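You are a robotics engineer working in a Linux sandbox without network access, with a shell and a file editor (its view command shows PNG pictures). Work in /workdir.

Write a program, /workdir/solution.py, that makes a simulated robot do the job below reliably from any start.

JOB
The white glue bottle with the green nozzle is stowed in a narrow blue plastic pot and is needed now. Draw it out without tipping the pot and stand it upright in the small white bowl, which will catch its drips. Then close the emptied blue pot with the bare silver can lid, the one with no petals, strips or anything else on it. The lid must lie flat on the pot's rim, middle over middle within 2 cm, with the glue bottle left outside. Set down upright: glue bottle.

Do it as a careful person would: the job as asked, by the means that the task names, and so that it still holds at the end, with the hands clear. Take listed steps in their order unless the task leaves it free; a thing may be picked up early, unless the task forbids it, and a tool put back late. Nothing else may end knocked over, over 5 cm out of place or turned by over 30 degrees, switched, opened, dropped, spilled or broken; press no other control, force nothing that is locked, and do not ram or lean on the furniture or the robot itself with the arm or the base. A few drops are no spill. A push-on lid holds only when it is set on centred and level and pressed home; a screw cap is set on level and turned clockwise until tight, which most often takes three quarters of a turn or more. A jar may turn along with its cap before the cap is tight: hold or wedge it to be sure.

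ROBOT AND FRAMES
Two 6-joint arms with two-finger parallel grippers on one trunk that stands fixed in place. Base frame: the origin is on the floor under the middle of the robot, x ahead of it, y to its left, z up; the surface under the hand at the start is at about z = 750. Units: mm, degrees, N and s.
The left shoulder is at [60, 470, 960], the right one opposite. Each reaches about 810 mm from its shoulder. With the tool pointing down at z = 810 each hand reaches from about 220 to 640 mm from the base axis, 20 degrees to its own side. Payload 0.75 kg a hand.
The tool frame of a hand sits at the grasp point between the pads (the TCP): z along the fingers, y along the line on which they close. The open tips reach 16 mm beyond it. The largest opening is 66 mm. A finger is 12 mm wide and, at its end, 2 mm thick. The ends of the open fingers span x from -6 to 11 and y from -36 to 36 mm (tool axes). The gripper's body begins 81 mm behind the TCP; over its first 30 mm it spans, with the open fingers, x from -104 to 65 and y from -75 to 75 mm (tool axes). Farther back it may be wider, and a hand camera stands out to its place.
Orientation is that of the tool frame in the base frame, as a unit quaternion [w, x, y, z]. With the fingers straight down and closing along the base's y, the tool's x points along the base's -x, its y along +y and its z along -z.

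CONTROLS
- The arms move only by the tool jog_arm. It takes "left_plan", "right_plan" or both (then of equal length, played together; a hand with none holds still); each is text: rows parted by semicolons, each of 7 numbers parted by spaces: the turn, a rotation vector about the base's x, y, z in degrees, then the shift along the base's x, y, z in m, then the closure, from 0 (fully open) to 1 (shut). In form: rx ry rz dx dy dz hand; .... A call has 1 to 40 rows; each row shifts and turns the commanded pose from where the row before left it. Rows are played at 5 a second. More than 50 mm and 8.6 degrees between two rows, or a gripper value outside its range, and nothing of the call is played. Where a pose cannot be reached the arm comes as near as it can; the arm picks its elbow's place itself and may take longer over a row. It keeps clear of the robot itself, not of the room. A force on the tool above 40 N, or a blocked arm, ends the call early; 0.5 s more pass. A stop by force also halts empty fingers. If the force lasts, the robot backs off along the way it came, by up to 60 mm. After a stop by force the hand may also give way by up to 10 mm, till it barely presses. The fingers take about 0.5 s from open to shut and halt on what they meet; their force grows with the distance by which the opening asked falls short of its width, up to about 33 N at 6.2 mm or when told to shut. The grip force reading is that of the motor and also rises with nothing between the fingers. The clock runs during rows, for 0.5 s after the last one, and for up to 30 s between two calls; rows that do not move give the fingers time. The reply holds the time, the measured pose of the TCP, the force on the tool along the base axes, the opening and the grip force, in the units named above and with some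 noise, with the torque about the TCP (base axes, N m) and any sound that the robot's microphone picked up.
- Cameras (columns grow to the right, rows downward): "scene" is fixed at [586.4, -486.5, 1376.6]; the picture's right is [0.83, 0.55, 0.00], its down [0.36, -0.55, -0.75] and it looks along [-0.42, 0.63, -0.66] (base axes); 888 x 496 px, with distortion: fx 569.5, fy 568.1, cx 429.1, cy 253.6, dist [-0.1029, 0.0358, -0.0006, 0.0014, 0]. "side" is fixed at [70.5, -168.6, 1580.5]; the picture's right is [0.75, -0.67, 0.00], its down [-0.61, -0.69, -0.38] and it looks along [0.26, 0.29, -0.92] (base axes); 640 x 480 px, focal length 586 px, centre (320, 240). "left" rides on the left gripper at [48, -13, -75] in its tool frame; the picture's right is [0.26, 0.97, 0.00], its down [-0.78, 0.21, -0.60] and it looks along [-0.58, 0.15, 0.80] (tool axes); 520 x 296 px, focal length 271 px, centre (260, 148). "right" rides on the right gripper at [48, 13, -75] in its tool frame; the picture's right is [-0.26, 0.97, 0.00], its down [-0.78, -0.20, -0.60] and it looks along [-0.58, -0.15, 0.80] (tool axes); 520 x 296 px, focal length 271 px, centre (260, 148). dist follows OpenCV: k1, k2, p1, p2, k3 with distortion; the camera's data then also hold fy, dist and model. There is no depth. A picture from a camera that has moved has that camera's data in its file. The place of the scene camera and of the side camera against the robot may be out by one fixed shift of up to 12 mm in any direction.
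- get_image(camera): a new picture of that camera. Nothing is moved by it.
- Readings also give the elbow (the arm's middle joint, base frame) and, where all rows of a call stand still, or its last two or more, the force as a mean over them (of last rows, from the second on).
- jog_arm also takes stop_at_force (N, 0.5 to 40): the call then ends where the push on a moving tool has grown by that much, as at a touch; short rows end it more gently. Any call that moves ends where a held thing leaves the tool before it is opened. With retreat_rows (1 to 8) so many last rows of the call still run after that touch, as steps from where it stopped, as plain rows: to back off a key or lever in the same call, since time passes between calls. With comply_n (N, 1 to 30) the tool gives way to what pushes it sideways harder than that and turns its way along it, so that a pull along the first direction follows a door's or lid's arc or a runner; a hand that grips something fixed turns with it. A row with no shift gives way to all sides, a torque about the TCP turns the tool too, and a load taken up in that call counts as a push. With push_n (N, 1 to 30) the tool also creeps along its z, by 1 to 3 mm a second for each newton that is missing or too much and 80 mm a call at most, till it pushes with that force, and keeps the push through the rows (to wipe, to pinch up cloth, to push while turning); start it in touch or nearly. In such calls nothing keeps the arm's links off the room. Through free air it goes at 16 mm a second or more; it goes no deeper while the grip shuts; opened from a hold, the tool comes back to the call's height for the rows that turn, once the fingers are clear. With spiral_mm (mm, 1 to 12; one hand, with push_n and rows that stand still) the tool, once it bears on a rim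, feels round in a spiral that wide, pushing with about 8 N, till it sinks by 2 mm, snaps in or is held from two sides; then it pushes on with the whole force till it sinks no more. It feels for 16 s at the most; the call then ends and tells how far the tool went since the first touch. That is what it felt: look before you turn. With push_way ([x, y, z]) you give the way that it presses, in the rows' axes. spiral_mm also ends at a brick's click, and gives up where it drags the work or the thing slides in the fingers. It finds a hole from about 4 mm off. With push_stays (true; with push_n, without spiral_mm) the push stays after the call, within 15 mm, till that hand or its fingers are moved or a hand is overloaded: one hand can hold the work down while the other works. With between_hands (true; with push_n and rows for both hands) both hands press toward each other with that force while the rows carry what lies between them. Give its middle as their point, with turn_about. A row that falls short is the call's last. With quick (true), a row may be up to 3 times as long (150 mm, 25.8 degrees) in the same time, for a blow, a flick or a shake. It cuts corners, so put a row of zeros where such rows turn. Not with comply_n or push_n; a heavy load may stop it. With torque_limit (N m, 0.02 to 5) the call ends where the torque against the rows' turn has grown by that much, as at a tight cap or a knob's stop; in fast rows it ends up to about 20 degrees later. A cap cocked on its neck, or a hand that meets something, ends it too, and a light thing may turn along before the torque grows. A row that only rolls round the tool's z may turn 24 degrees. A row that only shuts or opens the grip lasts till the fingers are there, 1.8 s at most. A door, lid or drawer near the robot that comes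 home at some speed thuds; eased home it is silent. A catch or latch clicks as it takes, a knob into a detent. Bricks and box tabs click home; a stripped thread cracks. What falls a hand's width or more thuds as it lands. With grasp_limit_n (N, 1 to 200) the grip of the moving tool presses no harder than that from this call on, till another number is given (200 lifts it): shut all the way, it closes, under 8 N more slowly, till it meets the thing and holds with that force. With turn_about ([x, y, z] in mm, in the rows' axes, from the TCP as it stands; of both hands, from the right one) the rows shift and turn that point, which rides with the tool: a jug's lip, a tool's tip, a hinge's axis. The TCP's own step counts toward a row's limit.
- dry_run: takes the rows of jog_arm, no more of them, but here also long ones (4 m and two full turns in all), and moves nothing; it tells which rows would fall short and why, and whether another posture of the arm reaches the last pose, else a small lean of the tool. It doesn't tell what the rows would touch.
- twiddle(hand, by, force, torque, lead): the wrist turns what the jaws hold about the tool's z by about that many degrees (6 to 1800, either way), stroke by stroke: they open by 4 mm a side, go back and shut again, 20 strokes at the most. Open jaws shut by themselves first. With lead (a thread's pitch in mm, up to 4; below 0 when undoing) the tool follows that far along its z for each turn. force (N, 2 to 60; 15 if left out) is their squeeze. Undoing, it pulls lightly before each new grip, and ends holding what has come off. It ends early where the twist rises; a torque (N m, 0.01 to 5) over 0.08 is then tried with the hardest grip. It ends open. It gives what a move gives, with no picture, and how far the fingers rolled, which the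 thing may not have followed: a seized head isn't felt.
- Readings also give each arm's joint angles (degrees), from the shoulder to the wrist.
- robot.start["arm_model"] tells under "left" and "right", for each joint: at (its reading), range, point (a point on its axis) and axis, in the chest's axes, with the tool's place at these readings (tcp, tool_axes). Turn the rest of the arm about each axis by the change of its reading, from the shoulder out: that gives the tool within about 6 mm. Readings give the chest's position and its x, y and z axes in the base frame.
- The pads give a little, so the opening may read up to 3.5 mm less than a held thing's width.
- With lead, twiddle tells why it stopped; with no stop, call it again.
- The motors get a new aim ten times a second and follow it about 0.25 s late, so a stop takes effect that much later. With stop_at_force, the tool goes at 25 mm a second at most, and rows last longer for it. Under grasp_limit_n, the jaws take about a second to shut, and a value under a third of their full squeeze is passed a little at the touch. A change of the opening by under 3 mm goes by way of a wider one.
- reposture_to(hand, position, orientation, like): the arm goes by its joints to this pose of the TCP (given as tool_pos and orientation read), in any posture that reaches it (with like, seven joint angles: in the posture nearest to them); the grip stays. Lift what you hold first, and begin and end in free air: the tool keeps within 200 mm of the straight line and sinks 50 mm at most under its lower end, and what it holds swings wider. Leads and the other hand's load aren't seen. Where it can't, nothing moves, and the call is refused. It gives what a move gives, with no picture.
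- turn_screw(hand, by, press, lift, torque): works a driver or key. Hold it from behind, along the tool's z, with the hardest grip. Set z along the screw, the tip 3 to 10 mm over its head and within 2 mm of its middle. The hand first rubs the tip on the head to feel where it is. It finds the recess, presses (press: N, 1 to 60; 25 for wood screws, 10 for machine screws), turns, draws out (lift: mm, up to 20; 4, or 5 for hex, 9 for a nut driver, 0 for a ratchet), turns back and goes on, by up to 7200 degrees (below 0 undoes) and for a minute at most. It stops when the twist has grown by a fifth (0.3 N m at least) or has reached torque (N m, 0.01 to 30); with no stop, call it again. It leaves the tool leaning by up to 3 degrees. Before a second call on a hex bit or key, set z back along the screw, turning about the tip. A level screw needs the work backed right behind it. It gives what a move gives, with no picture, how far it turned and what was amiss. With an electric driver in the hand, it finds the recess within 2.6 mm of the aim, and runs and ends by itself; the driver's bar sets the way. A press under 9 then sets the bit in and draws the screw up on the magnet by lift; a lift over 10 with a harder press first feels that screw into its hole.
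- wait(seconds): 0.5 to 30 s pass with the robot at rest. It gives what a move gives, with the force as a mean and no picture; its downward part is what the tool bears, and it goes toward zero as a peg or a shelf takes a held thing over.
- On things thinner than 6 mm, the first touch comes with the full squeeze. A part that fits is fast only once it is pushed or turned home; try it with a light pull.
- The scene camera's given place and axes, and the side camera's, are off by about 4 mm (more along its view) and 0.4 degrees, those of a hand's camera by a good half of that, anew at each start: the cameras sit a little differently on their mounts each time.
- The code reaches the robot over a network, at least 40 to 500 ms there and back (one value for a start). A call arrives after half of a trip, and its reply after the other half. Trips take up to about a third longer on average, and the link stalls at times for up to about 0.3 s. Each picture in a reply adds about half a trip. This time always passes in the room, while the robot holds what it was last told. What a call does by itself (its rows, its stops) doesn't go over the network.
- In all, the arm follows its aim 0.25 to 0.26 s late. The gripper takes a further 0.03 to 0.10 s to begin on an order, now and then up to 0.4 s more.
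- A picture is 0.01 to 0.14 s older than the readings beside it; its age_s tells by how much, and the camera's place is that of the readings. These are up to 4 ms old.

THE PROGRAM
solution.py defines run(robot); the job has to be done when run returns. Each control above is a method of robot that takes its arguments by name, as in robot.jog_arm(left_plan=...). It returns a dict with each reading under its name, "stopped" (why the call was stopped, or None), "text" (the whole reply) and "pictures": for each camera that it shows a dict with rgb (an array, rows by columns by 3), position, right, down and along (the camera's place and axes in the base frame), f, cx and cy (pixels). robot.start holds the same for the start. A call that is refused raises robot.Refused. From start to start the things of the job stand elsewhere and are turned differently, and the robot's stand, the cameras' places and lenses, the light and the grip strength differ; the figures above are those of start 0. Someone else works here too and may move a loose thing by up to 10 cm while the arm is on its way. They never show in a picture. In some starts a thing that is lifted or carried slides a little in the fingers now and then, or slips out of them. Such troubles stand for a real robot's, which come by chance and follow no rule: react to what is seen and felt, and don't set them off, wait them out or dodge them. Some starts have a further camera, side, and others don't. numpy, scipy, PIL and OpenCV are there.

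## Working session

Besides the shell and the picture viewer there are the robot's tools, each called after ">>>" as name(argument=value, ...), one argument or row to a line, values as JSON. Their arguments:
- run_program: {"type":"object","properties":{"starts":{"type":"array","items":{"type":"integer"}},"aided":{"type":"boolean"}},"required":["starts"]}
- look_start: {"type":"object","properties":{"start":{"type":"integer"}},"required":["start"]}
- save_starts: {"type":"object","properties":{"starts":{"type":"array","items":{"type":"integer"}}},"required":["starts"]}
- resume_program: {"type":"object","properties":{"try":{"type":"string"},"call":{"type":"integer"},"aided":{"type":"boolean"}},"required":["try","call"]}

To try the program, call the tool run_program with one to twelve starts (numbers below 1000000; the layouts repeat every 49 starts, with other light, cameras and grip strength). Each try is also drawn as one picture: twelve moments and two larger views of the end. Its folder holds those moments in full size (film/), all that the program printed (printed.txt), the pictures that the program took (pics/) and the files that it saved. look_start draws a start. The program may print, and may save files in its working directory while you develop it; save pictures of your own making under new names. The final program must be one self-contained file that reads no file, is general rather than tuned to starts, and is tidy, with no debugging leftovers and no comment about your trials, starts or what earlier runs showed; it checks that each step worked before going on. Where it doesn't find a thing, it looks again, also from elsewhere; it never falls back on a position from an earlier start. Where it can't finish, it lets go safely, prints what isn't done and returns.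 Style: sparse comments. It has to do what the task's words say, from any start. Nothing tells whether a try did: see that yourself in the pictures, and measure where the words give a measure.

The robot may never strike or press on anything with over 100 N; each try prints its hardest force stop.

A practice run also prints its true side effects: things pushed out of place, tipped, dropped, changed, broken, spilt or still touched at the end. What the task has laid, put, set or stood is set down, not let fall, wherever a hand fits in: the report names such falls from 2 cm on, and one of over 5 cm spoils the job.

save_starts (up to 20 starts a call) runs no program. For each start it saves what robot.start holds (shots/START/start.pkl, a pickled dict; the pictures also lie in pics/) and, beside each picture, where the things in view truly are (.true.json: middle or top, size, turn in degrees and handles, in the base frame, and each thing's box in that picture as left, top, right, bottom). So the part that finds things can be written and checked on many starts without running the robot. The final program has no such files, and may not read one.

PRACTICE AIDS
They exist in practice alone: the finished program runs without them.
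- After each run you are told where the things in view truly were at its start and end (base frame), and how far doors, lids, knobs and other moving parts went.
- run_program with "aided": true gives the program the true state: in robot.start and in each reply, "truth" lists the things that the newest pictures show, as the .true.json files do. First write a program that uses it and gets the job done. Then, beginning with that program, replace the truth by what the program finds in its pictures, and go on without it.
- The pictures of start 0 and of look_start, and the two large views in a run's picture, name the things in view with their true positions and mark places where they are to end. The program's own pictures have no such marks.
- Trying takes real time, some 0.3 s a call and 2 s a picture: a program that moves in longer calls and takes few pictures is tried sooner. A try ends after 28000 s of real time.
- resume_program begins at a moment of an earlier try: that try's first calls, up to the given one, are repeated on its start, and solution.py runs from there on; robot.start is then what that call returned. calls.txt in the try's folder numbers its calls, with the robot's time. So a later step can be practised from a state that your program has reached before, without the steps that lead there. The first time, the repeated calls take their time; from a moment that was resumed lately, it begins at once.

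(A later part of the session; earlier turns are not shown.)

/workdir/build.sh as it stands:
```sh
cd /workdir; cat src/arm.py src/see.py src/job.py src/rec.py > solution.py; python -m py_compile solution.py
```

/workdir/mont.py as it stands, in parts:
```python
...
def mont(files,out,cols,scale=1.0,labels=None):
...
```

>>> run_program(
  starts=[1000,1001,1002,1003,1004,1005,1006,1007,1008,1009,1010,1011],
)

```text
start 1000: the program ran to its end; ended at 238 s after 112 calls; force stops 0; side effects: none; picture: runs/030_start1000/film.png
truly, at the start (base frame, mm): glue bottle middle [520.0, 40.0, 812.0], turned -90.0 degrees; bead bowl top [400.0, 156.0, 757.0], turned 20.0 degrees; bare can lid middle [430.0, -160.0, 836.0], turned -90.0 degrees; plastic pot middle [520.0, 40.0, 796.0], turned -90.0 degrees; glue nozzle middle [520.0, 40.0, 883.0], turned to 180.0 degrees (shut 0.0, open 180.0); bead jar middle [430.0, -160.0, 792.0], turned -90.0 degrees; bowl middle [400.0, 156.0, 769.0], turned 20.0 degrees; glue bottle collar middle [520.0, 40.0, 865.0], turned -90.0 degrees; hot glue stick middle [581.0, 388.0, 884.0], slid to 0.0 (shut 0.0, open 44.0); glue gun switch middle [621.0, 395.0, 907.0], slid to 0.0 (shut 0.0, open 12.0); paper rose middle [651.0, 120.0, 802.0], turned -90.0 degrees
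truly, at the end (base frame, mm): glue bottle middle [402.0, 154.0, 815.0], turned -76.0 degrees; bead bowl top [400.0, 156.0, 757.0], turned 21.0 degrees; bare can lid middle [518.0, 32.0, 843.0], turned -77.0 degrees; plastic pot middle [522.0, 36.0, 796.0], turned -90.0 degrees; glue nozzle middle [402.0, 154.0, 886.0], turned to 180.0 degrees (shut 0.0, open 180.0); glue bottle collar middle [402.0, 154.0, 868.0], turned -76.0 degrees; bowl middle [400.0, 156.0, 769.0], turned 21.0 degrees; bead jar middle [430.0, -160.0, 792.0], turned -90.0 degrees; paper sheet middle [633.0, -99.0, 750.0]; paper rose middle [716.0, -4.0, 801.0], turned -90.0 degrees; paper rose middle [651.0, 120.0, 802.0], turned -90.0 degrees; can lid with two petals middle [709.0, -169.0, 791.0], turned -90.0 degrees; pencil middle [747.0, -40.0, 793.0], turned 68.0 degrees; paper petal middle [744.0, -144.0, 801.0]; tassel stand middle [722.0, 117.0, 838.0], turned -90.0 degrees; hot glue stick middle [581.0, 388.0, 884.0], slid to 0.0 (shut 0.0, open 44.0)
truly, parts that move: glue nozzle turns from 0 (shut) to 180 (open) degrees: 180 at the start, 180 to 180 on the way, 180 at the end; hot glue stick slides from 0 (shut) to 44 (open) mm: 0 at the start, 0 to 0 on the way, 0 at the end; glue gun switch slides from 0 (shut) to 12 (open) mm: 0 at the start, 0 to 0 on the way, 0 at the end; glue gun trigger slides from 0 (shut) to 10 (open) mm: -0 at the start, -0 to -0 on the way, -0 at the end

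start 1001: the program ran to its end; ended at 300 s after 142 calls; force stops 0; side effects: none; picture: runs/030_start1001/film.png
truly, at the start (base frame, mm): glue bottle middle [470.0, 90.0, 812.0], turned -90.0 degrees; bead bowl top [259.0, 144.0, 757.0], turned -62.0 degrees; bare can lid middle [380.0, -110.0, 836.0], turned -90.0 degrees; plastic pot middle [470.0, 90.0, 796.0], turned -90.0 degrees; glue nozzle middle [470.0, 90.0, 883.0], turned to 180.0 degrees (shut 0.0, open 180.0); glue bottle collar middle [470.0, 90.0, 865.0], turned -90.0 degrees; bowl middle [259.0, 144.0, 769.0], turned -62.0 degrees; bead jar middle [380.0, -110.0, 792.0], turned -90.0 degrees; hot glue stick middle [531.0, 438.0, 884.0], slid to 0.0 (shut 0.0, open 44.0); paper rose middle [601.0, 170.0, 802.0], turned -90.0 degrees; glue gun switch middle [571.0, 445.0, 907.0], slid to 0.0 (shut 0.0, open 12.0); paper scrap middle [624.0, 200.0, 790.0]; paper scrap middle [642.0, 175.0, 790.0]; tassel stand middle [672.0, 167.0, 838.0], turned -90.0 degrees; glue gun middle [621.0, 454.0, 838.0], turned 10.0 degrees; glue gun trigger middle [616.0, 453.0, 849.0], slid to -0.0 (shut 0.0, open 10.0)
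truly, at the end (base frame, mm): glue bottle middle [262.0, 141.0, 815.0], turned -102.0 degrees; bead bowl top [259.0, 144.0, 757.0], turned -62.0 degrees; bare can lid middle [472.0, 82.0, 843.0], turned -73.0 degrees; plastic pot middle [474.0, 83.0, 796.0], turned -90.0 degrees; glue nozzle middle [262.0, 141.0, 886.0], turned to 180.0 degrees (shut 0.0, open 180.0); glue bottle collar middle [262.0, 141.0, 868.0], turned -102.0 degrees; bowl middle [259.0, 144.0, 769.0], turned -62.0 degrees; bead jar middle [380.0, -110.0, 792.0], turned -90.0 degrees; paper sheet middle [583.0, -49.0, 750.0]; paper rose middle [666.0, 46.0, 801.0], turned -90.0 degrees; paper rose middle [601.0, 170.0, 802.0], turned -90.0 degrees; can lid with two petals middle [659.0, -119.0, 791.0], turned -90.0 degrees; pencil middle [697.0, 10.0, 793.0], turned 68.0 degrees; paper petal middle [694.0, -94.0, 801.0]; tassel stand middle [672.0, 167.0, 838.0], turned -90.0 degrees; paper petal middle [703.0, -116.0, 802.0]
truly, parts that move: glue nozzle turns from 0 (shut) to 180 (open) degrees: 180 at the start, 180 to 180 on the way, 180 at the end; hot glue stick slides from 0 (shut) to 44 (open) mm: 0 at the start, 0 to 0 on the way, 0 at the end; glue gun switch slides from 0 (shut) to 12 (open) mm: 0 at the start, 0 to 0 on the way, 0 at the end; glue gun trigger slides from 0 (shut) to 10 (open) mm: -0 at the start, -0 to -0 on the way, -0 at the end

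start 1002: the program ran to its end; ended at 274 s after 135 calls; force stops 0; side effects: none; picture: runs/030_start1002/film.png
truly, at the start (base frame, mm): glue bottle middle [520.0, -10.0, 812.0], turned -90.0 degrees; bead bowl top [263.0, 75.0, 757.0], turned -53.0 degrees; bare can lid middle [430.0, -210.0, 836.0], turned -90.0 degrees; plastic pot middle [520.0, -10.0, 796.0], turned -90.0 degrees; bead jar middle [430.0, -210.0, 792.0], turned -90.0 degrees; bowl middle [263.0, 75.0, 769.0], turned -53.0 degrees; glue nozzle middle [520.0, -10.0, 883.0], turned to 180.0 degrees (shut 0.0, open 180.0); paper sheet middle [620.0, -320.0, 751.0]; glue bottle collar middle [520.0, -10.0, 865.0], turned -90.0 degrees; paper sheet middle [633.0, -149.0, 750.0]; can lid with two petals middle [709.0, -219.0, 791.0], turned -90.0 degrees; ruler middle [735.0, -304.0, 791.0], turned -121.0 degrees; paper petal middle [744.0, -194.0, 801.0]; paper petal middle [753.0, -216.0, 802.0]; paper strip middle [757.0, -330.0, 792.0]; paper strip middle [780.0, -364.0, 792.0]
truly, at the end (base frame, mm): glue bottle middle [265.0, 74.0, 815.0], turned -108.0 degrees; bare can lid middle [525.0, -17.0, 843.0], turned -75.0 degrees; plastic pot middle [525.0, -18.0, 796.0], turned -91.0 degrees; glue nozzle middle [265.0, 74.0, 886.0], turned to 180.0 degrees (shut 0.0, open 180.0); glue bottle collar middle [265.0, 74.0, 868.0], turned -108.0 degrees; bowl middle [263.0, 74.0, 769.0], turned -52.0 degrees; bead jar middle [430.0, -210.0, 792.0], turned -90.0 degrees; paper sheet middle [633.0, -149.0, 750.0]; paper rose middle [716.0, -54.0, 801.0], turned -90.0 degrees; paper rose middle [651.0, 70.0, 802.0], turned -90.0 degrees; can lid with two petals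 middle [709.0, -219.0, 791.0], turned -90.0 degrees; pencil middle [747.0, -90.0, 793.0], turned 68.0 degrees; paper petal middle [744.0, -194.0, 801.0]; tassel stand middle [722.0, 67.0, 838.0], turned -90.0 degrees; paper petal middle [753.0, -216.0, 802.0]; paper scrap middle [772.0, -123.0, 790.0]
truly, parts that move: glue nozzle turns from 0 (shut) to 180 (open) degrees: 180 at the start, 180 to 180 on the way, 180 at the end; hot glue stick slides from 0 (shut) to 44 (open) mm: 0 at the start, 0 to 0 on the way, 0 at the end; glue gun switch slides from 0 (shut) to 12 (open) mm: 0 at the start, 0 to 0 on the way, 0 at the end; glue gun trigger slides from 0 (shut) to 10 (open) mm: -0 at the start, -0 to -0 on the way, -0 at the end

start 1003: the program ran to its end; ended at 277 s after 139 calls; force stops 0; side effects: none; picture: runs/030_start1003/film.png
truly, at the start (base frame, mm): glue bottle middle [470.0, 90.0, 812.0], turned -90.0 degrees; bead bowl top [246.0, 48.0, 757.0], turned -2.0 degrees; bare can lid middle [380.0, -110.0, 836.0], turned -90.0 degrees; plastic pot middle [470.0, 90.0, 796.0], turned -90.0 degrees; glue nozzle middle [470.0, 90.0, 883.0], turned to 180.0 degrees (shut 0.0, open 180.0); bead jar middle [380.0, -110.0, 792.0], turned -90.0 degrees; glue bottle collar middle [470.0, 90.0, 865.0], turned -90.0 degrees; bowl middle [246.0, 48.0, 769.0], turned -2.0 degrees; paper sheet middle [570.0, -220.0, 751.0]; paper rose middle [601.0, 170.0, 802.0], turned -90.0 degrees; paper sheet middle [583.0, -49.0, 750.0]; can lid with two petals middle [659.0, -119.0, 791.0], turned -90.0 degrees; paper scrap middle [624.0, 200.0, 790.0]; hot glue stick middle [531.0, 438.0, 884.0], slid to 0.0 (shut 0.0, open 44.0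); paper scrap middle [642.0, 175.0, 790.0]; tassel stand middle [672.0, 167.0, 838.0], turned -90.0 degrees
truly, at the end (base frame, mm): glue bottle middle [247.0, 49.0, 815.0], turned -115.0 degrees; bead bowl top [246.0, 48.0, 757.0], turned -1.0 degrees; bare can lid middle [472.0, 82.0, 843.0], turned -76.0 degrees; plastic pot middle [472.0, 88.0, 796.0], turned -91.0 degrees; glue nozzle middle [247.0, 49.0, 886.0], turned to 180.0 degrees (shut 0.0, open 180.0); glue bottle collar middle [247.0, 49.0, 868.0], turned -115.0 degrees; bowl middle [246.0, 48.0, 769.0], turned -1.0 degrees; bead jar middle [380.0, -110.0, 792.0], turned -90.0 degrees; paper sheet middle [583.0, -49.0, 750.0]; paper rose middle [666.0, 46.0, 801.0], turned -90.0 degrees; paper rose middle [601.0, 170.0, 802.0], turned -90.0 degrees; pencil middle [697.0, 10.0, 793.0], turned 68.0 degrees; can lid with two petals middle [659.0, -119.0, 791.0], turned -90.0 degrees; tassel stand middle [672.0, 167.0, 838.0], turned -90.0 degrees; paper petal middle [694.0, -94.0, 801.0]; paper scrap middle [642.0, 175.0, 790.0]
truly, parts that move: glue nozzle turns from 0 (shut) to 180 (open) degrees: 180 at the start, 180 to 180 on the way, 180 at the end; hot glue stick slides from 0 (shut) to 44 (open) mm: 0 at the start, 0 to 0 on the way, 0 at the end; glue gun trigger slides from 0 (shut) to 10 (open) mm: -0 at the start, -0 to -0 on the way, -0 at the end

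start 1004: the program ran to its end; ended at 237 s after 110 calls; force stops 0; side effects: none; picture: runs/030_start1004/film.png
truly, at the start (base frame, mm): glue bottle middle [470.0, 40.0, 812.0], turned -90.0 degrees; bead bowl top [309.0, 101.0, 757.0], turned -160.0 degrees; bare can lid middle [380.0, -160.0, 836.0], turned -90.0 degrees; plastic pot middle [470.0, 40.0, 796.0], turned -90.0 degrees; glue nozzle middle [470.0, 40.0, 883.0], turned to 180.0 degrees (shut 0.0, open 180.0); glue bottle collar middle [470.0, 40.0, 865.0], turned -90.0 degrees; bowl middle [309.0, 101.0, 769.0], turned -160.0 degrees; bead jar middle [380.0, -160.0, 792.0], turned -90.0 degrees; hot glue stick middle [531.0, 388.0, 884.0], slid to 0.0 (shut 0.0, open 44.0); glue gun switch middle [571.0, 395.0, 907.0], slid to 0.0 (shut 0.0, open 12.0); paper rose middle [601.0, 120.0, 802.0], turned -90.0 degrees; glue gun middle [621.0, 404.0, 838.0], turned 10.0 degrees; paper scrap middle [624.0, 150.0, 790.0]; paper scrap middle [642.0, 125.0, 790.0]; tassel stand middle [672.0, 117.0, 838.0], turned -90.0 degrees; wiping cloth middle [649.0, 203.0, 751.0]
truly, at the end (base frame, mm): glue bottle middle [320.0, 99.0, 815.0], turned -96.0 degrees; bead bowl top [311.0, 99.0, 757.0], turned -159.0 degrees; bare can lid middle [473.0, 35.0, 843.0], turned -64.0 degrees; plastic pot middle [471.0, 40.0, 796.0], turned -90.0 degrees; glue nozzle middle [319.0, 99.0, 886.0], turned to 180.0 degrees (shut 0.0, open 180.0); glue bottle collar middle [320.0, 99.0, 868.0], turned -96.0 degrees; bowl middle [311.0, 99.0, 769.0], turned -159.0 degrees; bead jar middle [380.0, -160.0, 792.0], turned -90.0 degrees; paper rose middle [666.0, -4.0, 801.0], turned -90.0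 degrees; paper sheet middle [583.0, -99.0, 750.0]; paper rose middle [601.0, 120.0, 802.0], turned -90.0 degrees; pencil middle [697.0, -40.0, 793.0], turned 68.0 degrees; can lid with two petals middle [659.0, -169.0, 791.0], turned -90.0 degrees; tassel stand middle [672.0, 117.0, 838.0], turned -90.0 degrees; paper petal middle [694.0, -144.0, 801.0]; paper scrap middle [642.0, 125.0, 790.0]
truly, parts that move: glue nozzle turns from 0 (shut) to 180 (open) degrees: 180 at the start, 180 to 180 on the way, 180 at the end; hot glue stick slides from 0 (shut) to 44 (open) mm: 0 at the start, 0 to 0 on the way, 0 at the end; glue gun switch slides from 0 (shut) to 12 (open) mm: 0 at the start, 0 to 0 on the way, 0 at the end; glue gun trigger slides from 0 (shut) to 10 (open) mm: -0 at the start, -0 to -0 on the way, -0 at the end

start 1005: the program ran to its end; ended at 307 s after 147 calls; force stops 0; side effects: none; picture: runs/030_start1005/film.png
truly, at the start (base frame, mm): glue bottle middle [470.0, 40.0, 812.0], turned -90.0 degrees; bead bowl top [241.0, 120.0, 757.0], turned -164.0 degrees; bare can lid middle [380.0, -160.0, 836.0], turned -90.0 degrees; plastic pot middle [470.0, 40.0, 796.0], turned -90.0 degrees; glue nozzle middle [470.0, 40.0, 883.0], turned to 180.0 degrees (shut 0.0, open 180.0); glue bottle collar middle [470.0, 40.0, 865.0], turned -90.0 degrees; bead jar middle [380.0, -160.0, 792.0], turned -90.0 degrees; bowl middle [241.0, 120.0, 769.0], turned -164.0 degrees; glue gun switch middle [571.0, 395.0, 907.0], slid to 0.0 (shut 0.0, open 12.0); paper rose middle [601.0, 120.0, 802.0], turned -90.0 degrees; paper scrap middle [624.0, 150.0, 790.0]; glue gun middle [621.0, 404.0, 838.0], turned 10.0 degrees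; paper scrap middle [642.0, 125.0, 790.0]; tassel stand middle [672.0, 117.0, 838.0], turned -90.0 degrees; wiping cloth middle [649.0, 203.0, 751.0]; paper sheet middle [583.0, -99.0, 750.0]
truly, at the end (base frame, mm): glue bottle middle [242.0, 119.0, 815.0], turned -99.0 degrees; bead bowl top [241.0, 120.0, 757.0], turned -163.0 degrees; bare can lid middle [471.0, 34.0, 843.0], turned -64.0 degrees; plastic pot middle [470.0, 41.0, 796.0], turned -90.0 degrees; glue nozzle middle [242.0, 119.0, 886.0], turned to 180.0 degrees (shut 0.0, open 180.0); glue bottle collar middle [242.0, 119.0, 868.0], turned -99.0 degrees; bowl middle [241.0, 120.0, 769.0], turned -163.0 degrees; bead jar middle [380.0, -160.0, 792.0], turned -90.0 degrees; paper rose middle [666.0, -4.0, 801.0], turned -90.0 degrees; paper sheet middle [583.0, -99.0, 750.0]; paper rose middle [601.0, 120.0, 802.0], turned -90.0 degrees; pencil middle [697.0, -40.0, 793.0], turned 68.0 degrees; can lid with two petals middle [659.0, -169.0, 791.0], turned -90.0 degrees; tassel stand middle [672.0, 117.0, 838.0], turned -90.0 degrees; paper petal middle [694.0, -144.0, 801.0]; paper scrap middle [642.0, 125.0, 790.0]
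truly, parts that move: glue nozzle turns from 0 (shut) to 180 (open) degrees: 180 at the start, 180 to 180 on the way, 180 at the end; glue gun switch slides from 0 (shut) to 12 (open) mm: 0 at the start, 0 to 0 on the way, 0 at the end; hot glue stick slides from 0 (shut) to 44 (open) mm: 0 at the start, 0 to 0 on the way, 0 at the end; glue gun trigger slides from 0 (shut) to 10 (open) mm: -0 at the start, -0 to -0 on the way, -0 at the end

start 1006: the program ran to its end; ended at 134 s after 69 calls; force stops 0; side effects: glue bottle tipped; glue bottle was dropped, not set down; picture: runs/030_start1006/film.png
truly, at the start (base frame, mm): glue bottle middle [470.0, 40.0, 812.0], turned -90.0 degrees; bead bowl top [362.0, -11.0, 757.0], turned -89.0 degrees; bare can lid middle [380.0, -160.0, 836.0], turned -90.0 degrees; plastic pot middle [470.0, 40.0, 796.0], turned -90.0 degrees; glue nozzle middle [470.0, 40.0, 883.0], turned to 180.0 degrees (shut 0.0, open 180.0); glue bottle collar middle [470.0, 40.0, 865.0], turned -90.0 degrees; bead jar middle [380.0, -160.0, 792.0], turned -90.0 degrees; bowl middle [362.0, -11.0, 769.0], turned -89.0 degrees; paper rose middle [601.0, 120.0, 802.0], turned -90.0 degrees; paper sheet middle [570.0, -270.0, 751.0]; hot glue stick middle [531.0, 388.0, 884.0], slid to 0.0 (shut 0.0, open 44.0); paper sheet middle [583.0, -99.0, 750.0]; paper scrap middle [624.0, 150.0, 790.0]; glue gun switch middle [571.0, 395.0, 907.0], slid to 0.0 (shut 0.0, open 12.0); can lid with two petals middle [659.0, -169.0, 791.0], turned -90.0 degrees; paper scrap middle [642.0, 125.0, 790.0]
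truly, at the end (base frame, mm): glue bottle middle [249.0, -24.0, 764.0], turned 17.0 degrees; bead bowl top [362.0, -11.0, 757.0], turned -89.0 degrees; bare can lid middle [380.0, -160.0, 836.0], turned -90.0 degrees; plastic pot middle [468.0, 42.0, 796.0], turned -91.0 degrees; bowl middle [362.0, -11.0, 769.0], turned -89.0 degrees; paper rose middle [601.0, 120.0, 802.0], turned -90.0 degrees; bead jar middle [380.0, -160.0, 792.0], turned -90.0 degrees; glue bottle collar middle [264.0, -74.0, 764.0], turned 17.0 degrees; glue nozzle middle [269.0, -92.0, 764.0], turned to 180.0 degrees (shut 0.0, open 180.0); paper scrap middle [624.0, 150.0, 790.0]; tassel stand middle [672.0, 117.0, 838.0], turned -90.0 degrees; paper scrap middle [642.0, 125.0, 790.0]; paper rose middle [666.0, -4.0, 801.0], turned -90.0 degrees; paper sheet middle [583.0, -99.0, 750.0]; hot glue stick middle [531.0, 388.0, 884.0], slid to 0.0 (shut 0.0, open 44.0); pencil middle [697.0, -40.0, 793.0], turned 68.0 degrees
truly, parts that move: glue nozzle turns from 0 (shut) to 180 (open) degrees: 180 at the start, 180 to 180 on the way, 180 at the end; hot glue stick slides from 0 (shut) to 44 (open) mm: 0 at the start, 0 to 0 on the way, 0 at the end; glue gun switch slides from 0 (shut) to 12 (open) mm: 0 at the start, 0 to 0 on the way, 0 at the end
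Not done: standing the glue bottle in the bowl and closing the pot with the lid (the fallen bottle lies where the hand can't get at it).

start 1007: the program ran to its end; ended at 269 s after 129 calls; force stops 0; side effects: none; picture: runs/030_start1007/film.png
truly, at the start (base frame, mm): glue bottle middle [520.0, 40.0, 812.0], turned -90.0 degrees; bead bowl top [287.0, -20.0, 757.0], turned 22.0 degrees; bare can lid middle [430.0, -160.0, 836.0], turned -90.0 degrees; plastic pot middle [520.0, 40.0, 796.0], turned -90.0 degrees; glue nozzle middle [520.0, 40.0, 883.0], turned to 180.0 degrees (shut 0.0, open 180.0); glue bottle collar middle [520.0, 40.0, 865.0], turned -90.0 degrees; bowl middle [287.0, -20.0, 769.0], turned 22.0 degrees; bead jar middle [430.0, -160.0, 792.0], turned -90.0 degrees; hot glue stick middle [581.0, 388.0, 884.0], slid to 0.0 (shut 0.0, open 44.0); paper rose middle [651.0, 120.0, 802.0], turned -90.0 degrees; paper scrap middle [674.0, 150.0, 790.0]; paper scrap middle [692.0, 125.0, 790.0]; tassel stand middle [722.0, 117.0, 838.0], turned -90.0 degrees; glue gun middle [671.0, 404.0, 838.0], turned 10.0 degrees
truly, at the end (base frame, mm): glue bottle middle [285.0, -23.0, 815.0], turned -118.0 degrees; bare can lid middle [521.0, 31.0, 843.0], turned -74.0 degrees; plastic pot middle [521.0, 38.0, 796.0], turned -90.0 degrees; glue nozzle middle [285.0, -23.0, 886.0], turned to 180.0 degrees (shut 0.0, open 180.0); glue bottle collar middle [285.0, -23.0, 868.0], turned -118.0 degrees; bowl middle [287.0, -21.0, 769.0], turned 22.0 degrees; bead jar middle [430.0, -160.0, 792.0], turned -90.0 degrees; paper sheet middle [633.0, -99.0, 750.0]; paper rose middle [716.0, -4.0, 801.0], turned -90.0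 degrees; paper rose middle [651.0, 120.0, 802.0], turned -90.0 degrees; can lid with two petals middle [709.0, -169.0, 791.0], turned -90.0 degrees; pencil middle [747.0, -40.0, 793.0], turned 68.0 degrees; paper petal middle [744.0, -144.0, 801.0]; tassel stand middle [722.0, 117.0, 838.0], turned -90.0 degrees; paper petal middle [753.0, -166.0, 802.0]; paper scrap middle [772.0, -73.0, 790.0]
truly, parts that move: glue nozzle turns from 0 (shut) to 180 (open) degrees: 180 at the start, 180 to 180 on the way, 180 at the end; hot glue stick slides from 0 (shut) to 44 (open) mm: 0 at the start, 0 to 0 on the way, 0 at the end; glue gun trigger slides from 0 (shut) to 10 (open) mm: -0 at the start, -0 to -0 on the way, -0 at the end

start 1008: the program ran to its end; ended at 232 s after 109 calls; force stops 0; side effects: none; picture: runs/030_start1008/film.png
truly, at the start (base frame, mm): glue bottle middle [470.0, 90.0, 812.0], turned -90.0 degrees; bead bowl top [260.0, 25.0, 757.0], turned 102.0 degrees; bare can lid middle [380.0, -110.0, 836.0], turned -90.0 degrees; plastic pot middle [470.0, 90.0, 796.0], turned -90.0 degrees; glue nozzle middle [470.0, 90.0, 883.0], turned to 180.0 degrees (shut 0.0, open 180.0); glue bottle collar middle [470.0, 90.0, 865.0], turned -90.0 degrees; bead jar middle [380.0, -110.0, 792.0], turned -90.0 degrees; paper rose middle [601.0, 170.0, 802.0], turned -90.0 degrees; bowl middle [260.0, 25.0, 769.0], turned 102.0 degrees; hot glue stick middle [531.0, 438.0, 884.0], slid to 0.0 (shut 0.0, open 44.0); paper scrap middle [624.0, 200.0, 790.0]; paper scrap middle [642.0, 175.0, 790.0]; tassel stand middle [672.0, 167.0, 838.0], turned -90.0 degrees; paper rose middle [666.0, 46.0, 801.0], turned -90.0 degrees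; glue gun middle [621.0, 454.0, 838.0], turned 10.0 degrees; wiping cloth middle [649.0, 253.0, 751.0]
truly, at the end (base frame, mm): glue bottle middle [264.0, 23.0, 815.0], turned -114.0 degrees; bead bowl top [260.0, 24.0, 757.0], turned 102.0 degrees; bare can lid middle [470.0, 85.0, 843.0], turned -73.0 degrees; plastic pot middle [470.0, 89.0, 796.0], turned -90.0 degrees; glue nozzle middle [264.0, 23.0, 886.0], turned to 180.0 degrees (shut 0.0, open 180.0); glue bottle collar middle [264.0, 23.0, 868.0], turned -114.0 degrees; bowl middle [260.0, 24.0, 769.0], turned 102.0 degrees; bead jar middle [380.0, -110.0, 792.0], turned -90.0 degrees; paper sheet middle [583.0, -49.0, 750.0]; paper rose middle [666.0, 46.0, 801.0], turned -90.0 degrees; paper rose middle [601.0, 170.0, 802.0], turned -90.0 degrees; can lid with two petals middle [659.0, -119.0, 791.0], turned -90.0 degrees; pencil middle [697.0, 10.0, 793.0], turned 68.0 degrees; tassel stand middle [672.0, 167.0, 838.0], turned -90.0 degrees; paper petal middle [694.0, -94.0, 801.0]; paper petal middle [703.0, -116.0, 802.0]
truly, parts that move: glue nozzle turns from 0 (shut) to 180 (open) degrees: 180 at the start, 180 to 180 on the way, 180 at the end; hot glue stick slides from 0 (shut) to 44 (open) mm: 0 at the start, 0 to 0 on the way, 0 at the end; glue gun trigger slides from 0 (shut) to 10 (open) mm: -0 at the start, -0 to -0 on the way, -0 at the end

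start 1009: the program ran to its end; ended at 256 s after 125 calls; force stops 0; side effects: none; picture: runs/030_start1009/film.png
truly, at the start (base frame, mm): glue bottle middle [520.0, 90.0, 812.0], turned -90.0 degrees; bead bowl top [388.0, 24.0, 757.0], turned 49.0 degrees; bare can lid middle [430.0, -110.0, 836.0], turned -90.0 degrees; plastic pot middle [520.0, 90.0, 796.0], turned -90.0 degrees; glue nozzle middle [520.0, 90.0, 883.0], turned to 180.0 degrees (shut 0.0, open 180.0); glue bottle collar middle [520.0, 90.0, 865.0], turned -90.0 degrees; bowl middle [388.0, 24.0, 769.0], turned 49.0 degrees; bead jar middle [430.0, -110.0, 792.0], turned -90.0 degrees; paper rose middle [651.0, 170.0, 802.0], turned -90.0 degrees; hot glue stick middle [581.0, 438.0, 884.0], slid to 0.0 (shut 0.0, open 44.0); paper scrap middle [674.0, 200.0, 790.0]; paper sheet middle [620.0, -220.0, 751.0]; paper scrap middle [692.0, 175.0, 790.0]; paper sheet middle [633.0, -49.0, 750.0]; glue gun switch middle [621.0, 445.0, 907.0], slid to 0.0 (shut 0.0, open 12.0); tassel stand middle [722.0, 167.0, 838.0], turned -90.0 degrees
truly, at the end (base frame, mm): glue bottle middle [388.0, 23.0, 815.0], turned -90.0 degrees; bead bowl top [388.0, 24.0, 757.0], turned 49.0 degrees; bare can lid middle [519.0, 84.0, 843.0], turned -85.0 degrees; plastic pot middle [521.0, 91.0, 796.0], turned -88.0 degrees; glue nozzle middle [388.0, 23.0, 886.0], turned to 180.0 degrees (shut 0.0, open 180.0); glue bottle collar middle [388.0, 23.0, 868.0], turned -90.0 degrees; bowl middle [388.0, 24.0, 769.0], turned 49.0 degrees; bead jar middle [429.0, -111.0, 792.0], turned -91.0 degrees; paper sheet middle [633.0, -49.0, 750.0]; paper rose middle [716.0, 46.0, 801.0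], turned -90.0 degrees; paper rose middle [651.0, 170.0, 802.0], turned -90.0 degrees; can lid with two petals middle [709.0, -119.0, 791.0], turned -90.0 degrees; pencil middle [747.0, 10.0, 793.0], turned 68.0 degrees; tassel stand middle [722.0, 167.0, 838.0], turned -90.0 degrees; paper petal middle [744.0, -94.0, 801.0]; paper scrap middle [692.0, 175.0, 790.0]
truly, parts that move: glue nozzle turns from 0 (shut) to 180 (open) degrees: 180 at the start, 180 to 180 on the way, 180 at the end; hot glue stick slides from 0 (shut) to 44 (open) mm: 0 at the start, 0 to 0 on the way, 0 at the end; glue gun switch slides from 0 (shut) to 12 (open) mm: 0 at the start, 0 to 0 on the way, 0 at the end; glue gun trigger slides from 0 (shut) to 10 (open) mm: -0 at the start, -0 to -0 on the way, -0 at the end

start 1010: the program ran to its end; ended at 272 s after 128 calls; force stops 0; side effects: none; picture: runs/030_start1010/film.png
truly, at the start (base frame, mm): glue bottle middle [470.0, -10.0, 812.0], turned -90.0 degrees; bead bowl top [338.0, 125.0, 757.0], turned -174.0 degrees; bare can lid middle [380.0, -210.0, 836.0], turned -90.0 degrees; plastic pot middle [470.0, -10.0, 796.0], turned -90.0 degrees; glue nozzle middle [470.0, -10.0, 883.0], turned to 180.0 degrees (shut 0.0, open 180.0); glue bottle collar middle [470.0, -10.0, 865.0], turned -90.0 degrees; bowl middle [338.0, 125.0, 769.0], turned -174.0 degrees; bead jar middle [380.0, -210.0, 792.0], turned -90.0 degrees; hot glue stick middle [531.0, 338.0, 884.0], slid to 0.0 (shut 0.0, open 44.0); paper rose middle [601.0, 70.0, 802.0], turned -90.0 degrees; paper scrap middle [624.0, 100.0, 790.0]; paper scrap middle [642.0, 75.0, 790.0]; tassel stand middle [672.0, 67.0, 838.0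], turned -90.0 degrees; glue gun middle [621.0, 354.0, 838.0], turned 10.0 degrees; wiping cloth middle [649.0, 153.0, 751.0]; paper rose middle [666.0, -54.0, 801.0], turned -90.0 degrees
truly, at the end (base frame, mm): glue bottle middle [342.0, 127.0, 815.0], turned -82.0 degrees; bead bowl top [338.0, 125.0, 757.0], turned -174.0 degrees; bare can lid middle [472.0, -16.0, 843.0], turned -65.0 degrees; plastic pot middle [472.0, -10.0, 796.0], turned -89.0 degrees; glue nozzle middle [342.0, 127.0, 886.0], turned to 180.0 degrees (shut 0.0, open 180.0); glue bottle collar middle [342.0, 127.0, 868.0], turned -82.0 degrees; bowl middle [338.0, 125.0, 769.0], turned -174.0 degrees; bead jar middle [380.0, -210.0, 792.0], turned -90.0 degrees; paper rose middle [666.0, -54.0, 801.0], turned -90.0 degrees; paper sheet middle [583.0, -149.0, 750.0]; paper rose middle [601.0, 70.0, 802.0], turned -90.0 degrees; pencil middle [697.0, -90.0, 793.0], turned 68.0 degrees; can lid with two petals middle [659.0, -219.0, 791.0], turned -90.0 degrees; hot glue stick middle [531.0, 338.0, 884.0], slid to 0.0 (shut 0.0, open 44.0); paper petal middle [694.0, -194.0, 801.0]; tassel stand middle [672.0, 67.0, 838.0], turned -90.0 degrees
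truly, parts that move: glue nozzle turns from 0 (shut) to 180 (open) degrees: 180 at the start, 180 to 180 on the way, 180 at the end; hot glue stick slides from 0 (shut) to 44 (open) mm: 0 at the start, 0 to 0 on the way, 0 at the end; glue gun trigger slides from 0 (shut) to 10 (open) mm: -0 at the start, -0 to -0 on the way, -0 at the end

start 1011: the program ran to its end; ended at 310 s after 128 calls; force stops 0; side effects: none; picture: runs/030_start1011/film.png
truly, at the start (base frame, mm): glue bottle middle [470.0, 40.0, 812.0], turned -90.0 degrees; bead bowl top [269.0, 169.0, 757.0], turned 67.0 degrees; bare can lid middle [380.0, -160.0, 836.0], turned -90.0 degrees; plastic pot middle [470.0, 40.0, 796.0], turned -90.0 degrees; glue nozzle middle [470.0, 40.0, 883.0], turned to 180.0 degrees (shut 0.0, open 180.0); bead jar middle [380.0, -160.0, 792.0], turned -90.0 degrees; glue bottle collar middle [470.0, 40.0, 865.0], turned -90.0 degrees; bowl middle [269.0, 169.0, 769.0], turned 67.0 degrees; paper sheet middle [583.0, -99.0, 750.0]; hot glue stick middle [531.0, 388.0, 884.0], slid to 0.0 (shut 0.0, open 44.0); paper rose middle [601.0, 120.0, 802.0], turned -90.0 degrees; glue gun switch middle [570.0, 395.0, 907.0], slid to 0.0 (shut 0.0, open 12.0); paper sheet middle [570.0, -270.0, 751.0]; can lid with two petals middle [660.0, -169.0, 791.0], turned -90.0 degrees; paper scrap middle [624.0, 150.0, 790.0]; paper rose middle [666.0, -4.0, 801.0], turned -90.0 degrees
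truly, at the end (base frame, mm): glue bottle middle [270.0, 169.0, 815.0], turned -90.0 degrees; bead bowl top [269.0, 168.0, 757.0], turned 68.0 degrees; bare can lid middle [481.0, 31.0, 843.0], turned -69.0 degrees; plastic pot middle [480.0, 45.0, 796.0], turned -89.0 degrees; glue nozzle middle [270.0, 169.0, 886.0], turned to 180.0 degrees (shut 0.0, open 180.0); glue bottle collar middle [270.0, 169.0, 868.0], turned -90.0 degrees; bowl middle [269.0, 168.0, 769.0], turned 68.0 degrees; paper rose middle [666.0, -4.0, 801.0], turned -90.0 degrees; paper sheet middle [583.0, -99.0, 750.0]; paper rose middle [601.0, 120.0, 802.0], turned -90.0 degrees; bead jar middle [380.0, -160.0, 792.0], turned -90.0 degrees; tassel stand middle [672.0, 117.0, 838.0], turned -90.0 degrees; paper scrap middle [642.0, 125.0, 790.0]; paper scrap middle [624.0, 150.0, 790.0]; long thin paper offcut middle [733.0, -27.0, 790.0]; paper sheet middle [570.0, -270.0, 751.0]
truly, parts that move: glue nozzle turns from 0 (shut) to 180 (open) degrees: 180 at the start, 180 to 180 on the way, 180 at the end; hot glue stick slides from 0 (shut) to 44 (open) mm: 0 at the start, 0 to 0 on the way, 0 at the end; glue gun switch slides from 0 (shut) to 12 (open) mm: 0 at the start, 0 to 0 on the way, 0 at the end; glue gun trigger slides from 0 (shut) to 10 (open) mm: -0 at the start, -0 to -0 on the way, -0 at the end
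```

View /workdir/runs/030_start1006/film.png

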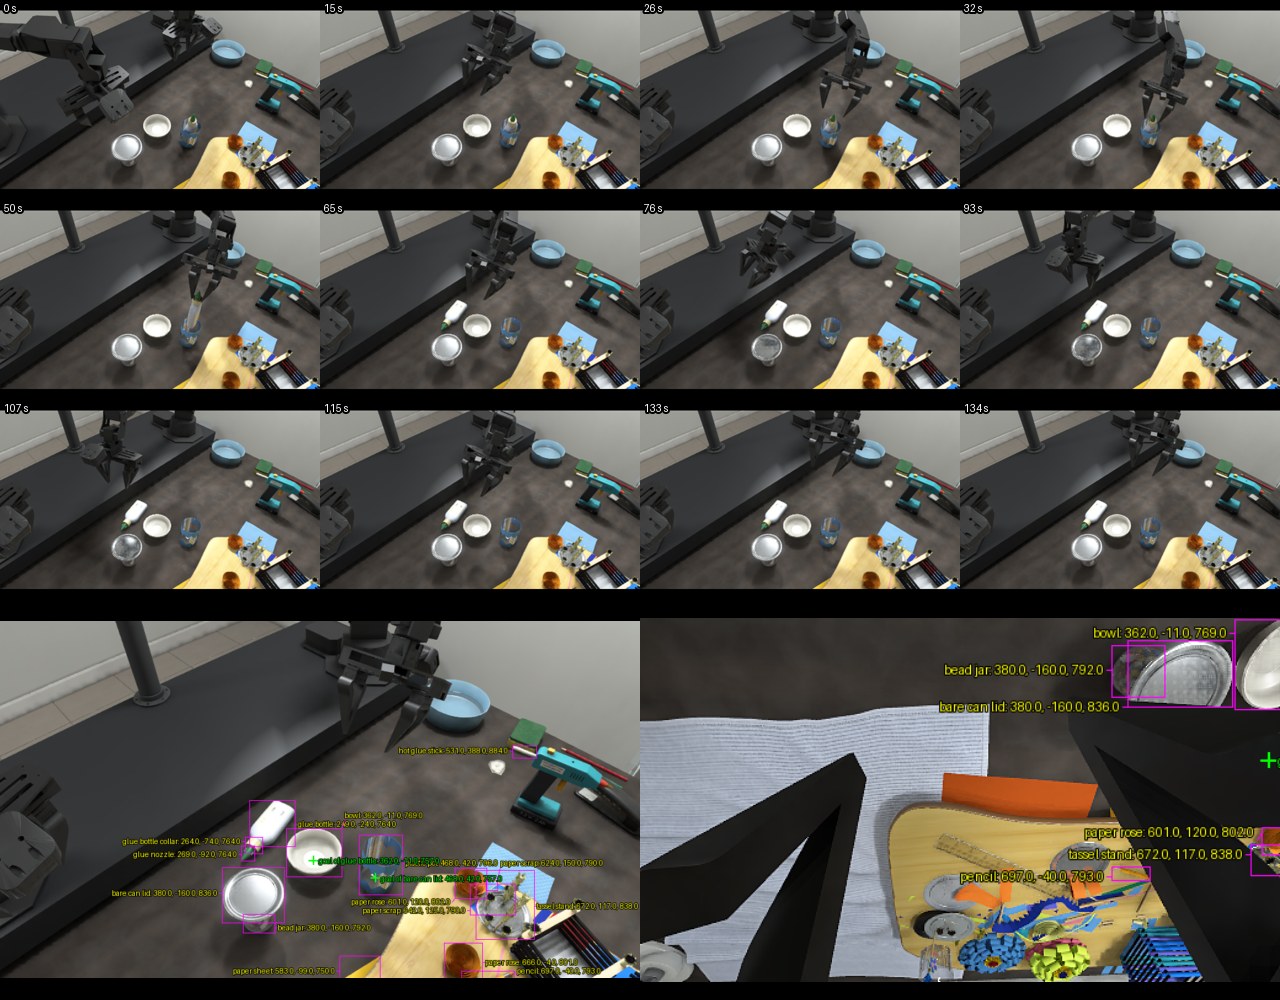

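```bash
cd /workdir && sh build.sh; ls runs/030_start1006/pics | grep png | tr '\n' ' '; sed -n 20,36p runs/030_start1006/calls.txt | tr '\n' ';'
```

```text
000_left.png 000_right.png 000_scene.png 000_side.png 003_scene.png 004_side.png 005_left.png 008_left.png 010_left.png 014_left.png 017_left.png 021_left.png 023_left.png 026_left.png 031_left.png 035_left.png 039_left.png 042_left.png 046_left.png 049_left.png 051_scene.png 052_side.png 053_left.png 058_left.png 061_left.png 066_left.png 068_left.png 072_left.png 074_left.png 078_left.png 080_left.png 083_scene.png 084_side.png 085_left.png 20 39.0 s jog_arm;21 39.1 s get_image;22 42.0 s jog_arm;23 43.8 s jog_arm;24 49.8 s jog_arm;25 49.9 s get_image;26 53.7 s jog_arm;27 57.3 s jog_arm;28 57.4 s get_image;29 58.8 s jog_arm;30 60.0 s jog_arm;31 61.3 s reposture_to;32 61.4 s get_image;33 64.8 s jog_arm;34 64.9 s get_image;35 67.7 s jog_arm;36 70.1 s jog_arm;
```

>>> run_program(
  starts=[1006,1011],
  aided=true,
)

```text
start 1006: the program ran to its end; ended at 257 s after 126 calls; force stops 0; side effects: none; picture: runs/031_start1006/film.png
truly, at the start (base frame, mm): glue bottle middle [470.0, 40.0, 812.0], turned -90.0 degrees; bead bowl top [362.0, -11.0, 757.0], turned -89.0 degrees; bare can lid middle [380.0, -160.0, 836.0], turned -90.0 degrees; plastic pot middle [470.0, 40.0, 796.0], turned -90.0 degrees; glue nozzle middle [470.0, 40.0, 883.0], turned to 180.0 degrees (shut 0.0, open 180.0); glue bottle collar middle [470.0, 40.0, 865.0], turned -90.0 degrees; bead jar middle [380.0, -160.0, 792.0], turned -90.0 degrees; bowl middle [362.0, -11.0, 769.0], turned -89.0 degrees; paper rose middle [601.0, 120.0, 802.0], turned -90.0 degrees; paper sheet middle [570.0, -270.0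, 751.0]; hot glue stick middle [531.0, 388.0, 884.0], slid to 0.0 (shut 0.0, open 44.0); paper sheet middle [583.0, -99.0, 750.0]; paper scrap middle [624.0, 150.0, 790.0]; glue gun switch middle [571.0, 395.0, 907.0], slid to 0.0 (shut 0.0, open 12.0); can lid with two petals middle [659.0, -169.0, 791.0], turned -90.0 degrees; paper scrap middle [642.0, 125.0, 790.0]
truly, at the end (base frame, mm): glue bottle middle [360.0, -12.0, 815.0], turned -100.0 degrees; bare can lid middle [471.0, 34.0, 843.0], turned -65.0 degrees; plastic pot middle [472.0, 42.0, 796.0], turned -89.0 degrees; glue nozzle middle [360.0, -12.0, 886.0], turned to 180.0 degrees (shut 0.0, open 180.0); glue bottle collar middle [360.0, -12.0, 868.0], turned -100.0 degrees; bowl middle [362.0, -11.0, 769.0], turned -89.0 degrees; bead jar middle [380.0, -160.0, 792.0], turned -90.0 degrees; paper rose middle [666.0, -4.0, 801.0], turned -90.0 degrees; paper sheet middle [583.0, -99.0, 750.0]; paper rose middle [601.0, 120.0, 802.0], turned -90.0 degrees; pencil middle [697.0, -40.0, 793.0], turned 68.0 degrees; can lid with two petals middle [659.0, -169.0, 791.0], turned -90.0 degrees; tassel stand middle [672.0, 117.0, 838.0], turned -90.0 degrees; paper petal middle [694.0, -144.0, 801.0]; paper scrap middle [642.0, 125.0, 790.0]; paper scrap middle [722.0, -73.0, 790.0]
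truly, parts that move: glue nozzle turns from 0 (shut) to 180 (open) degrees: 180 at the start, 180 to 180 on the way, 180 at the end; hot glue stick slides from 0 (shut) to 44 (open) mm: 0 at the start, 0 to 0 on the way, 0 at the end; glue gun switch slides from 0 (shut) to 12 (open) mm: 0 at the start, 0 to 0 on the way, 0 at the end; glue gun trigger slides from 0 (shut) to 10 (open) mm: -0 at the start, -0 to -0 on the way, -0 at the end

start 1011: the program ran to its end; ended at 314 s after 128 calls; force stops 0; side effects: none; picture: runs/031_start1011/film.png
truly, at the start (base frame, mm): glue bottle middle [470.0, 40.0, 812.0], turned -90.0 degrees; bead bowl top [269.0, 169.0, 757.0], turned 67.0 degrees; bare can lid middle [380.0, -160.0, 836.0], turned -90.0 degrees; plastic pot middle [470.0, 40.0, 796.0], turned -90.0 degrees; glue nozzle middle [470.0, 40.0, 883.0], turned to 180.0 degrees (shut 0.0, open 180.0); bead jar middle [380.0, -160.0, 792.0], turned -90.0 degrees; glue bottle collar middle [470.0, 40.0, 865.0], turned -90.0 degrees; bowl middle [269.0, 169.0, 769.0], turned 67.0 degrees; paper sheet middle [583.0, -99.0, 750.0]; hot glue stick middle [531.0, 388.0, 884.0], slid to 0.0 (shut 0.0, open 44.0); paper rose middle [601.0, 120.0, 802.0], turned -90.0 degrees; glue gun switch middle [570.0, 395.0, 907.0], slid to 0.0 (shut 0.0, open 12.0); paper sheet middle [570.0, -270.0, 751.0]; can lid with two petals middle [660.0, -169.0, 791.0], turned -90.0 degrees; paper scrap middle [624.0, 150.0, 790.0]; paper rose middle [666.0, -4.0, 801.0], turned -90.0 degrees
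truly, at the end (base frame, mm): glue bottle middle [268.0, 170.0, 815.0], turned -93.0 degrees; bead bowl top [269.0, 168.0, 757.0], turned 68.0 degrees; bare can lid middle [476.0, 42.0, 843.0], turned -67.0 degrees; plastic pot middle [478.0, 46.0, 796.0], turned -89.0 degrees; glue nozzle middle [268.0, 170.0, 886.0], turned to 180.0 degrees (shut 0.0, open 180.0); glue bottle collar middle [268.0, 170.0, 868.0], turned -93.0 degrees; bowl middle [269.0, 168.0, 769.0], turned 68.0 degrees; paper rose middle [666.0, -4.0, 801.0], turned -90.0 degrees; bead jar middle [380.0, -160.0, 792.0], turned -90.0 degrees; paper sheet middle [583.0, -99.0, 750.0]; paper rose middle [601.0, 120.0, 802.0], turned -90.0 degrees; tassel stand middle [672.0, 117.0, 838.0], turned -90.0 degrees; paper scrap middle [642.0, 125.0, 790.0]; paper scrap middle [624.0, 150.0, 790.0]; long thin paper offcut middle [733.0, -27.0, 790.0]; paper sheet middle [570.0, -270.0, 751.0]
truly, parts that move: glue nozzle turns from 0 (shut) to 180 (open) degrees: 180 at the start, 180 to 180 on the way, 180 at the end; hot glue stick slides from 0 (shut) to 44 (open) mm: 0 at the start, 0 to 0 on the way, 0 at the end; glue gun switch slides from 0 (shut) to 12 (open) mm: 0 at the start, 0 to 0 on the way, 0 at the end; glue gun trigger slides from 0 (shut) to 10 (open) mm: -0 at the start, -0 to -0 on the way, -0 at the end
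```

```bash
cd /workdir && python rep.py 031; awk '/down/{exit} 1' runs/031_start1006/notes.txt | grep -v "survey\|white bowl" | tail -22 | cut -c1-110; echo; awk '/down/{exit} 1' runs/031_start1011/notes.txt | grep -v "survey\|white bowl" | tail -28 | head -20| cut -c1-110; python - <<'E'
from lib import *
ims=[cv2.imread('runs/030_start1006/pics/%03d_left.png'%i) for i in (21,23,26,31,35,39)]
mont(ims,'v/a.png',3,1,['21','23','26','31','35','39'])
E
cat runs/030_start1006/calls.txt | head -30 | tr '\n' ';'
```

```text
1006 t1 foot(-2,-2) plan(100,4,100) ld(3,-3) ld(0,-8) END bot(-2,-1,46)t0 lid(-1,-8,47)t0 | lbowl.88 lbottle.48 rlid.75 lpot.55 llid.64
1011 t4 foot(-1,1) plan(100,10,100) ld(-1,-4) END bot(-1,2,46)t0 lid(-2,-4,47)t0 pot:10mm,1deg,t0 | lbowl.85 lbottle.49 rlid.81 lpot.71 llid.79
#26       TRUE glue bottle [285.0, 67.0, 940.0] tilt 1 yaw -99.0
#27   see left glue bottle 0.78 [285.8  67.7 997.1   0.1   0.4  -0.7   0.   -0.5] way 0
#27   hold [-51.1   1.5  89. ]
#28       TRUE glue bottle [360.0, -10.0, 923.0] tilt 0 yaw -99.0
#29       TRUE glue bottle [357.0, -11.0, 839.0] tilt 0 yaw -100.0
#30   see left glue bottle 0.71 [360.   -9.8 894.9  -0.    0.4   0.5  -0.7  -0.5] way 0
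#30   hold [-52.3   2.   89.2]
#30   miss [-4.9  2.1  0.5]
#31       TRUE glue bottle [361.0, -11.0, 838.0] tilt 0 yaw -100.0
#32   see left glue bottle 0.70 [363.8 -10.2 894.4  -0.2  -0.2   0.6  -0.8  -1.5] way 0
#32   hold [-51.6   1.8  89.1]
#32   miss [-1.5  0.9  0.2]
#33       TRUE glue bottle [361.0, -10.0, 835.0] tilt 0 yaw -100.0
#34       TRUE glue bottle [361.0, -11.0, 833.0] tilt 0 yaw -100.0
#35       TRUE glue bottle [361.0, -10.0, 831.0] tilt 0 yaw -100.0
#36       TRUE glue bottle [361.0, -10.0, 828.0] tilt 1 yaw -100.0
#37       TRUE glue bottle [360.0, -9.0, 824.0] tilt 1 yaw -100.0
#39       TRUE glue bottle [360.0, -10.0, 821.0] tilt 0 yaw -100.0
#40       TRUE glue bottle [359.0, -10.0, 817.0] tilt 1 yaw -100.0
#42       TRUE glue bottle [360.0, -11.0, 815.0] tilt 0 yaw -100.0
#45   see left glue bottle 0.71 [363.1 -10.6 871.2   0.4  -0.1   0.7  -0.8  -1.5] way 0
#45   hold [-52.8   1.9  89.2]

#41   see left glue bottle 0.75 [465.4  45.7 982.1   3.5  -0.4  -1.4   2.7  -1.3] way 0
#41   hold [-52.4  -2.1  88. ]
#42       TRUE glue bottle [297.0, 105.0, 938.0] tilt 0 yaw -95.0
#43   see left glue bottle 0.70 [291.4 106.7 979.8   0.1   0.1  -1.4   2.7  -1.3] way 0
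#43   hold [-52.4  -2.   88.3]
#44       TRUE glue bottle [272.0, 171.0, 924.0] tilt 1 yaw -95.0
#45       TRUE glue bottle [270.0, 174.0, 834.0] tilt 2 yaw -95.0
#46       TRUE glue bottle [274.0, 175.0, 838.0] tilt 1 yaw -94.0
#47       TRUE glue bottle [271.0, 175.0, 837.0] tilt 1 yaw -95.0
#48   see left glue bottle 0.72 [263.1 173.8 882.9  -0.1  -0.3  -1.5   2.2  -1.4] way 0
#48   hold [-51.9  -2.1  87.8]
#48   miss [ 4.2  7.  -0.7]
#49       TRUE glue bottle [266.0, 170.0, 835.0] tilt 1 yaw -96.0
#50       TRUE glue bottle [268.0, 171.0, 837.0] tilt 1 yaw -96.0
#51       TRUE glue bottle [267.0, 169.0, 836.0] tilt 1 yaw -95.0
#52   see left glue bottle 0.71 [259.4 167.8 882.   -0.2  -0.   -0.5   2.   -2.5] way 0
#52   hold [-51.2  -2.1  88.2]
#52   miss [-0.7  0.2 -1.3]
#53       TRUE glue bottle [266.0, 169.0, 832.0] tilt 1 yaw -95.0
#54       TRUE glue bottle [265.0, 170.0, 828.0] tilt 1 yaw -95.0
1 2.7 s jog_arm;2 4.5 s reposture_to;3 4.6 s get_image;4 5.0 s get_image;5 5.3 s get_image;6 14.6 s jog_arm;7 14.6 s get_image;8 17.9 s jog_arm;9 17.9 s get_image;10 20.7 s jog_arm;11 23.1 s jog_arm;12 23.2 s get_image;13 26.4 s jog_arm;14 26.5 s get_image;15 29.3 s jog_arm;16 31.7 s jog_arm;17 31.8 s get_image;18 35.7 s jog_arm;19 35.8 s get_image;20 39.0 s jog_arm;21 39.1 s get_image;22 42.0 s jog_arm;23 43.8 s jog_arm;24 49.8 s jog_arm;25 49.9 s get_image;26 53.7 s jog_arm;27 57.3 s jog_arm;28 57.4 s get_image;29 58.8 s jog_arm;30 60.0 s jog_arm;
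```

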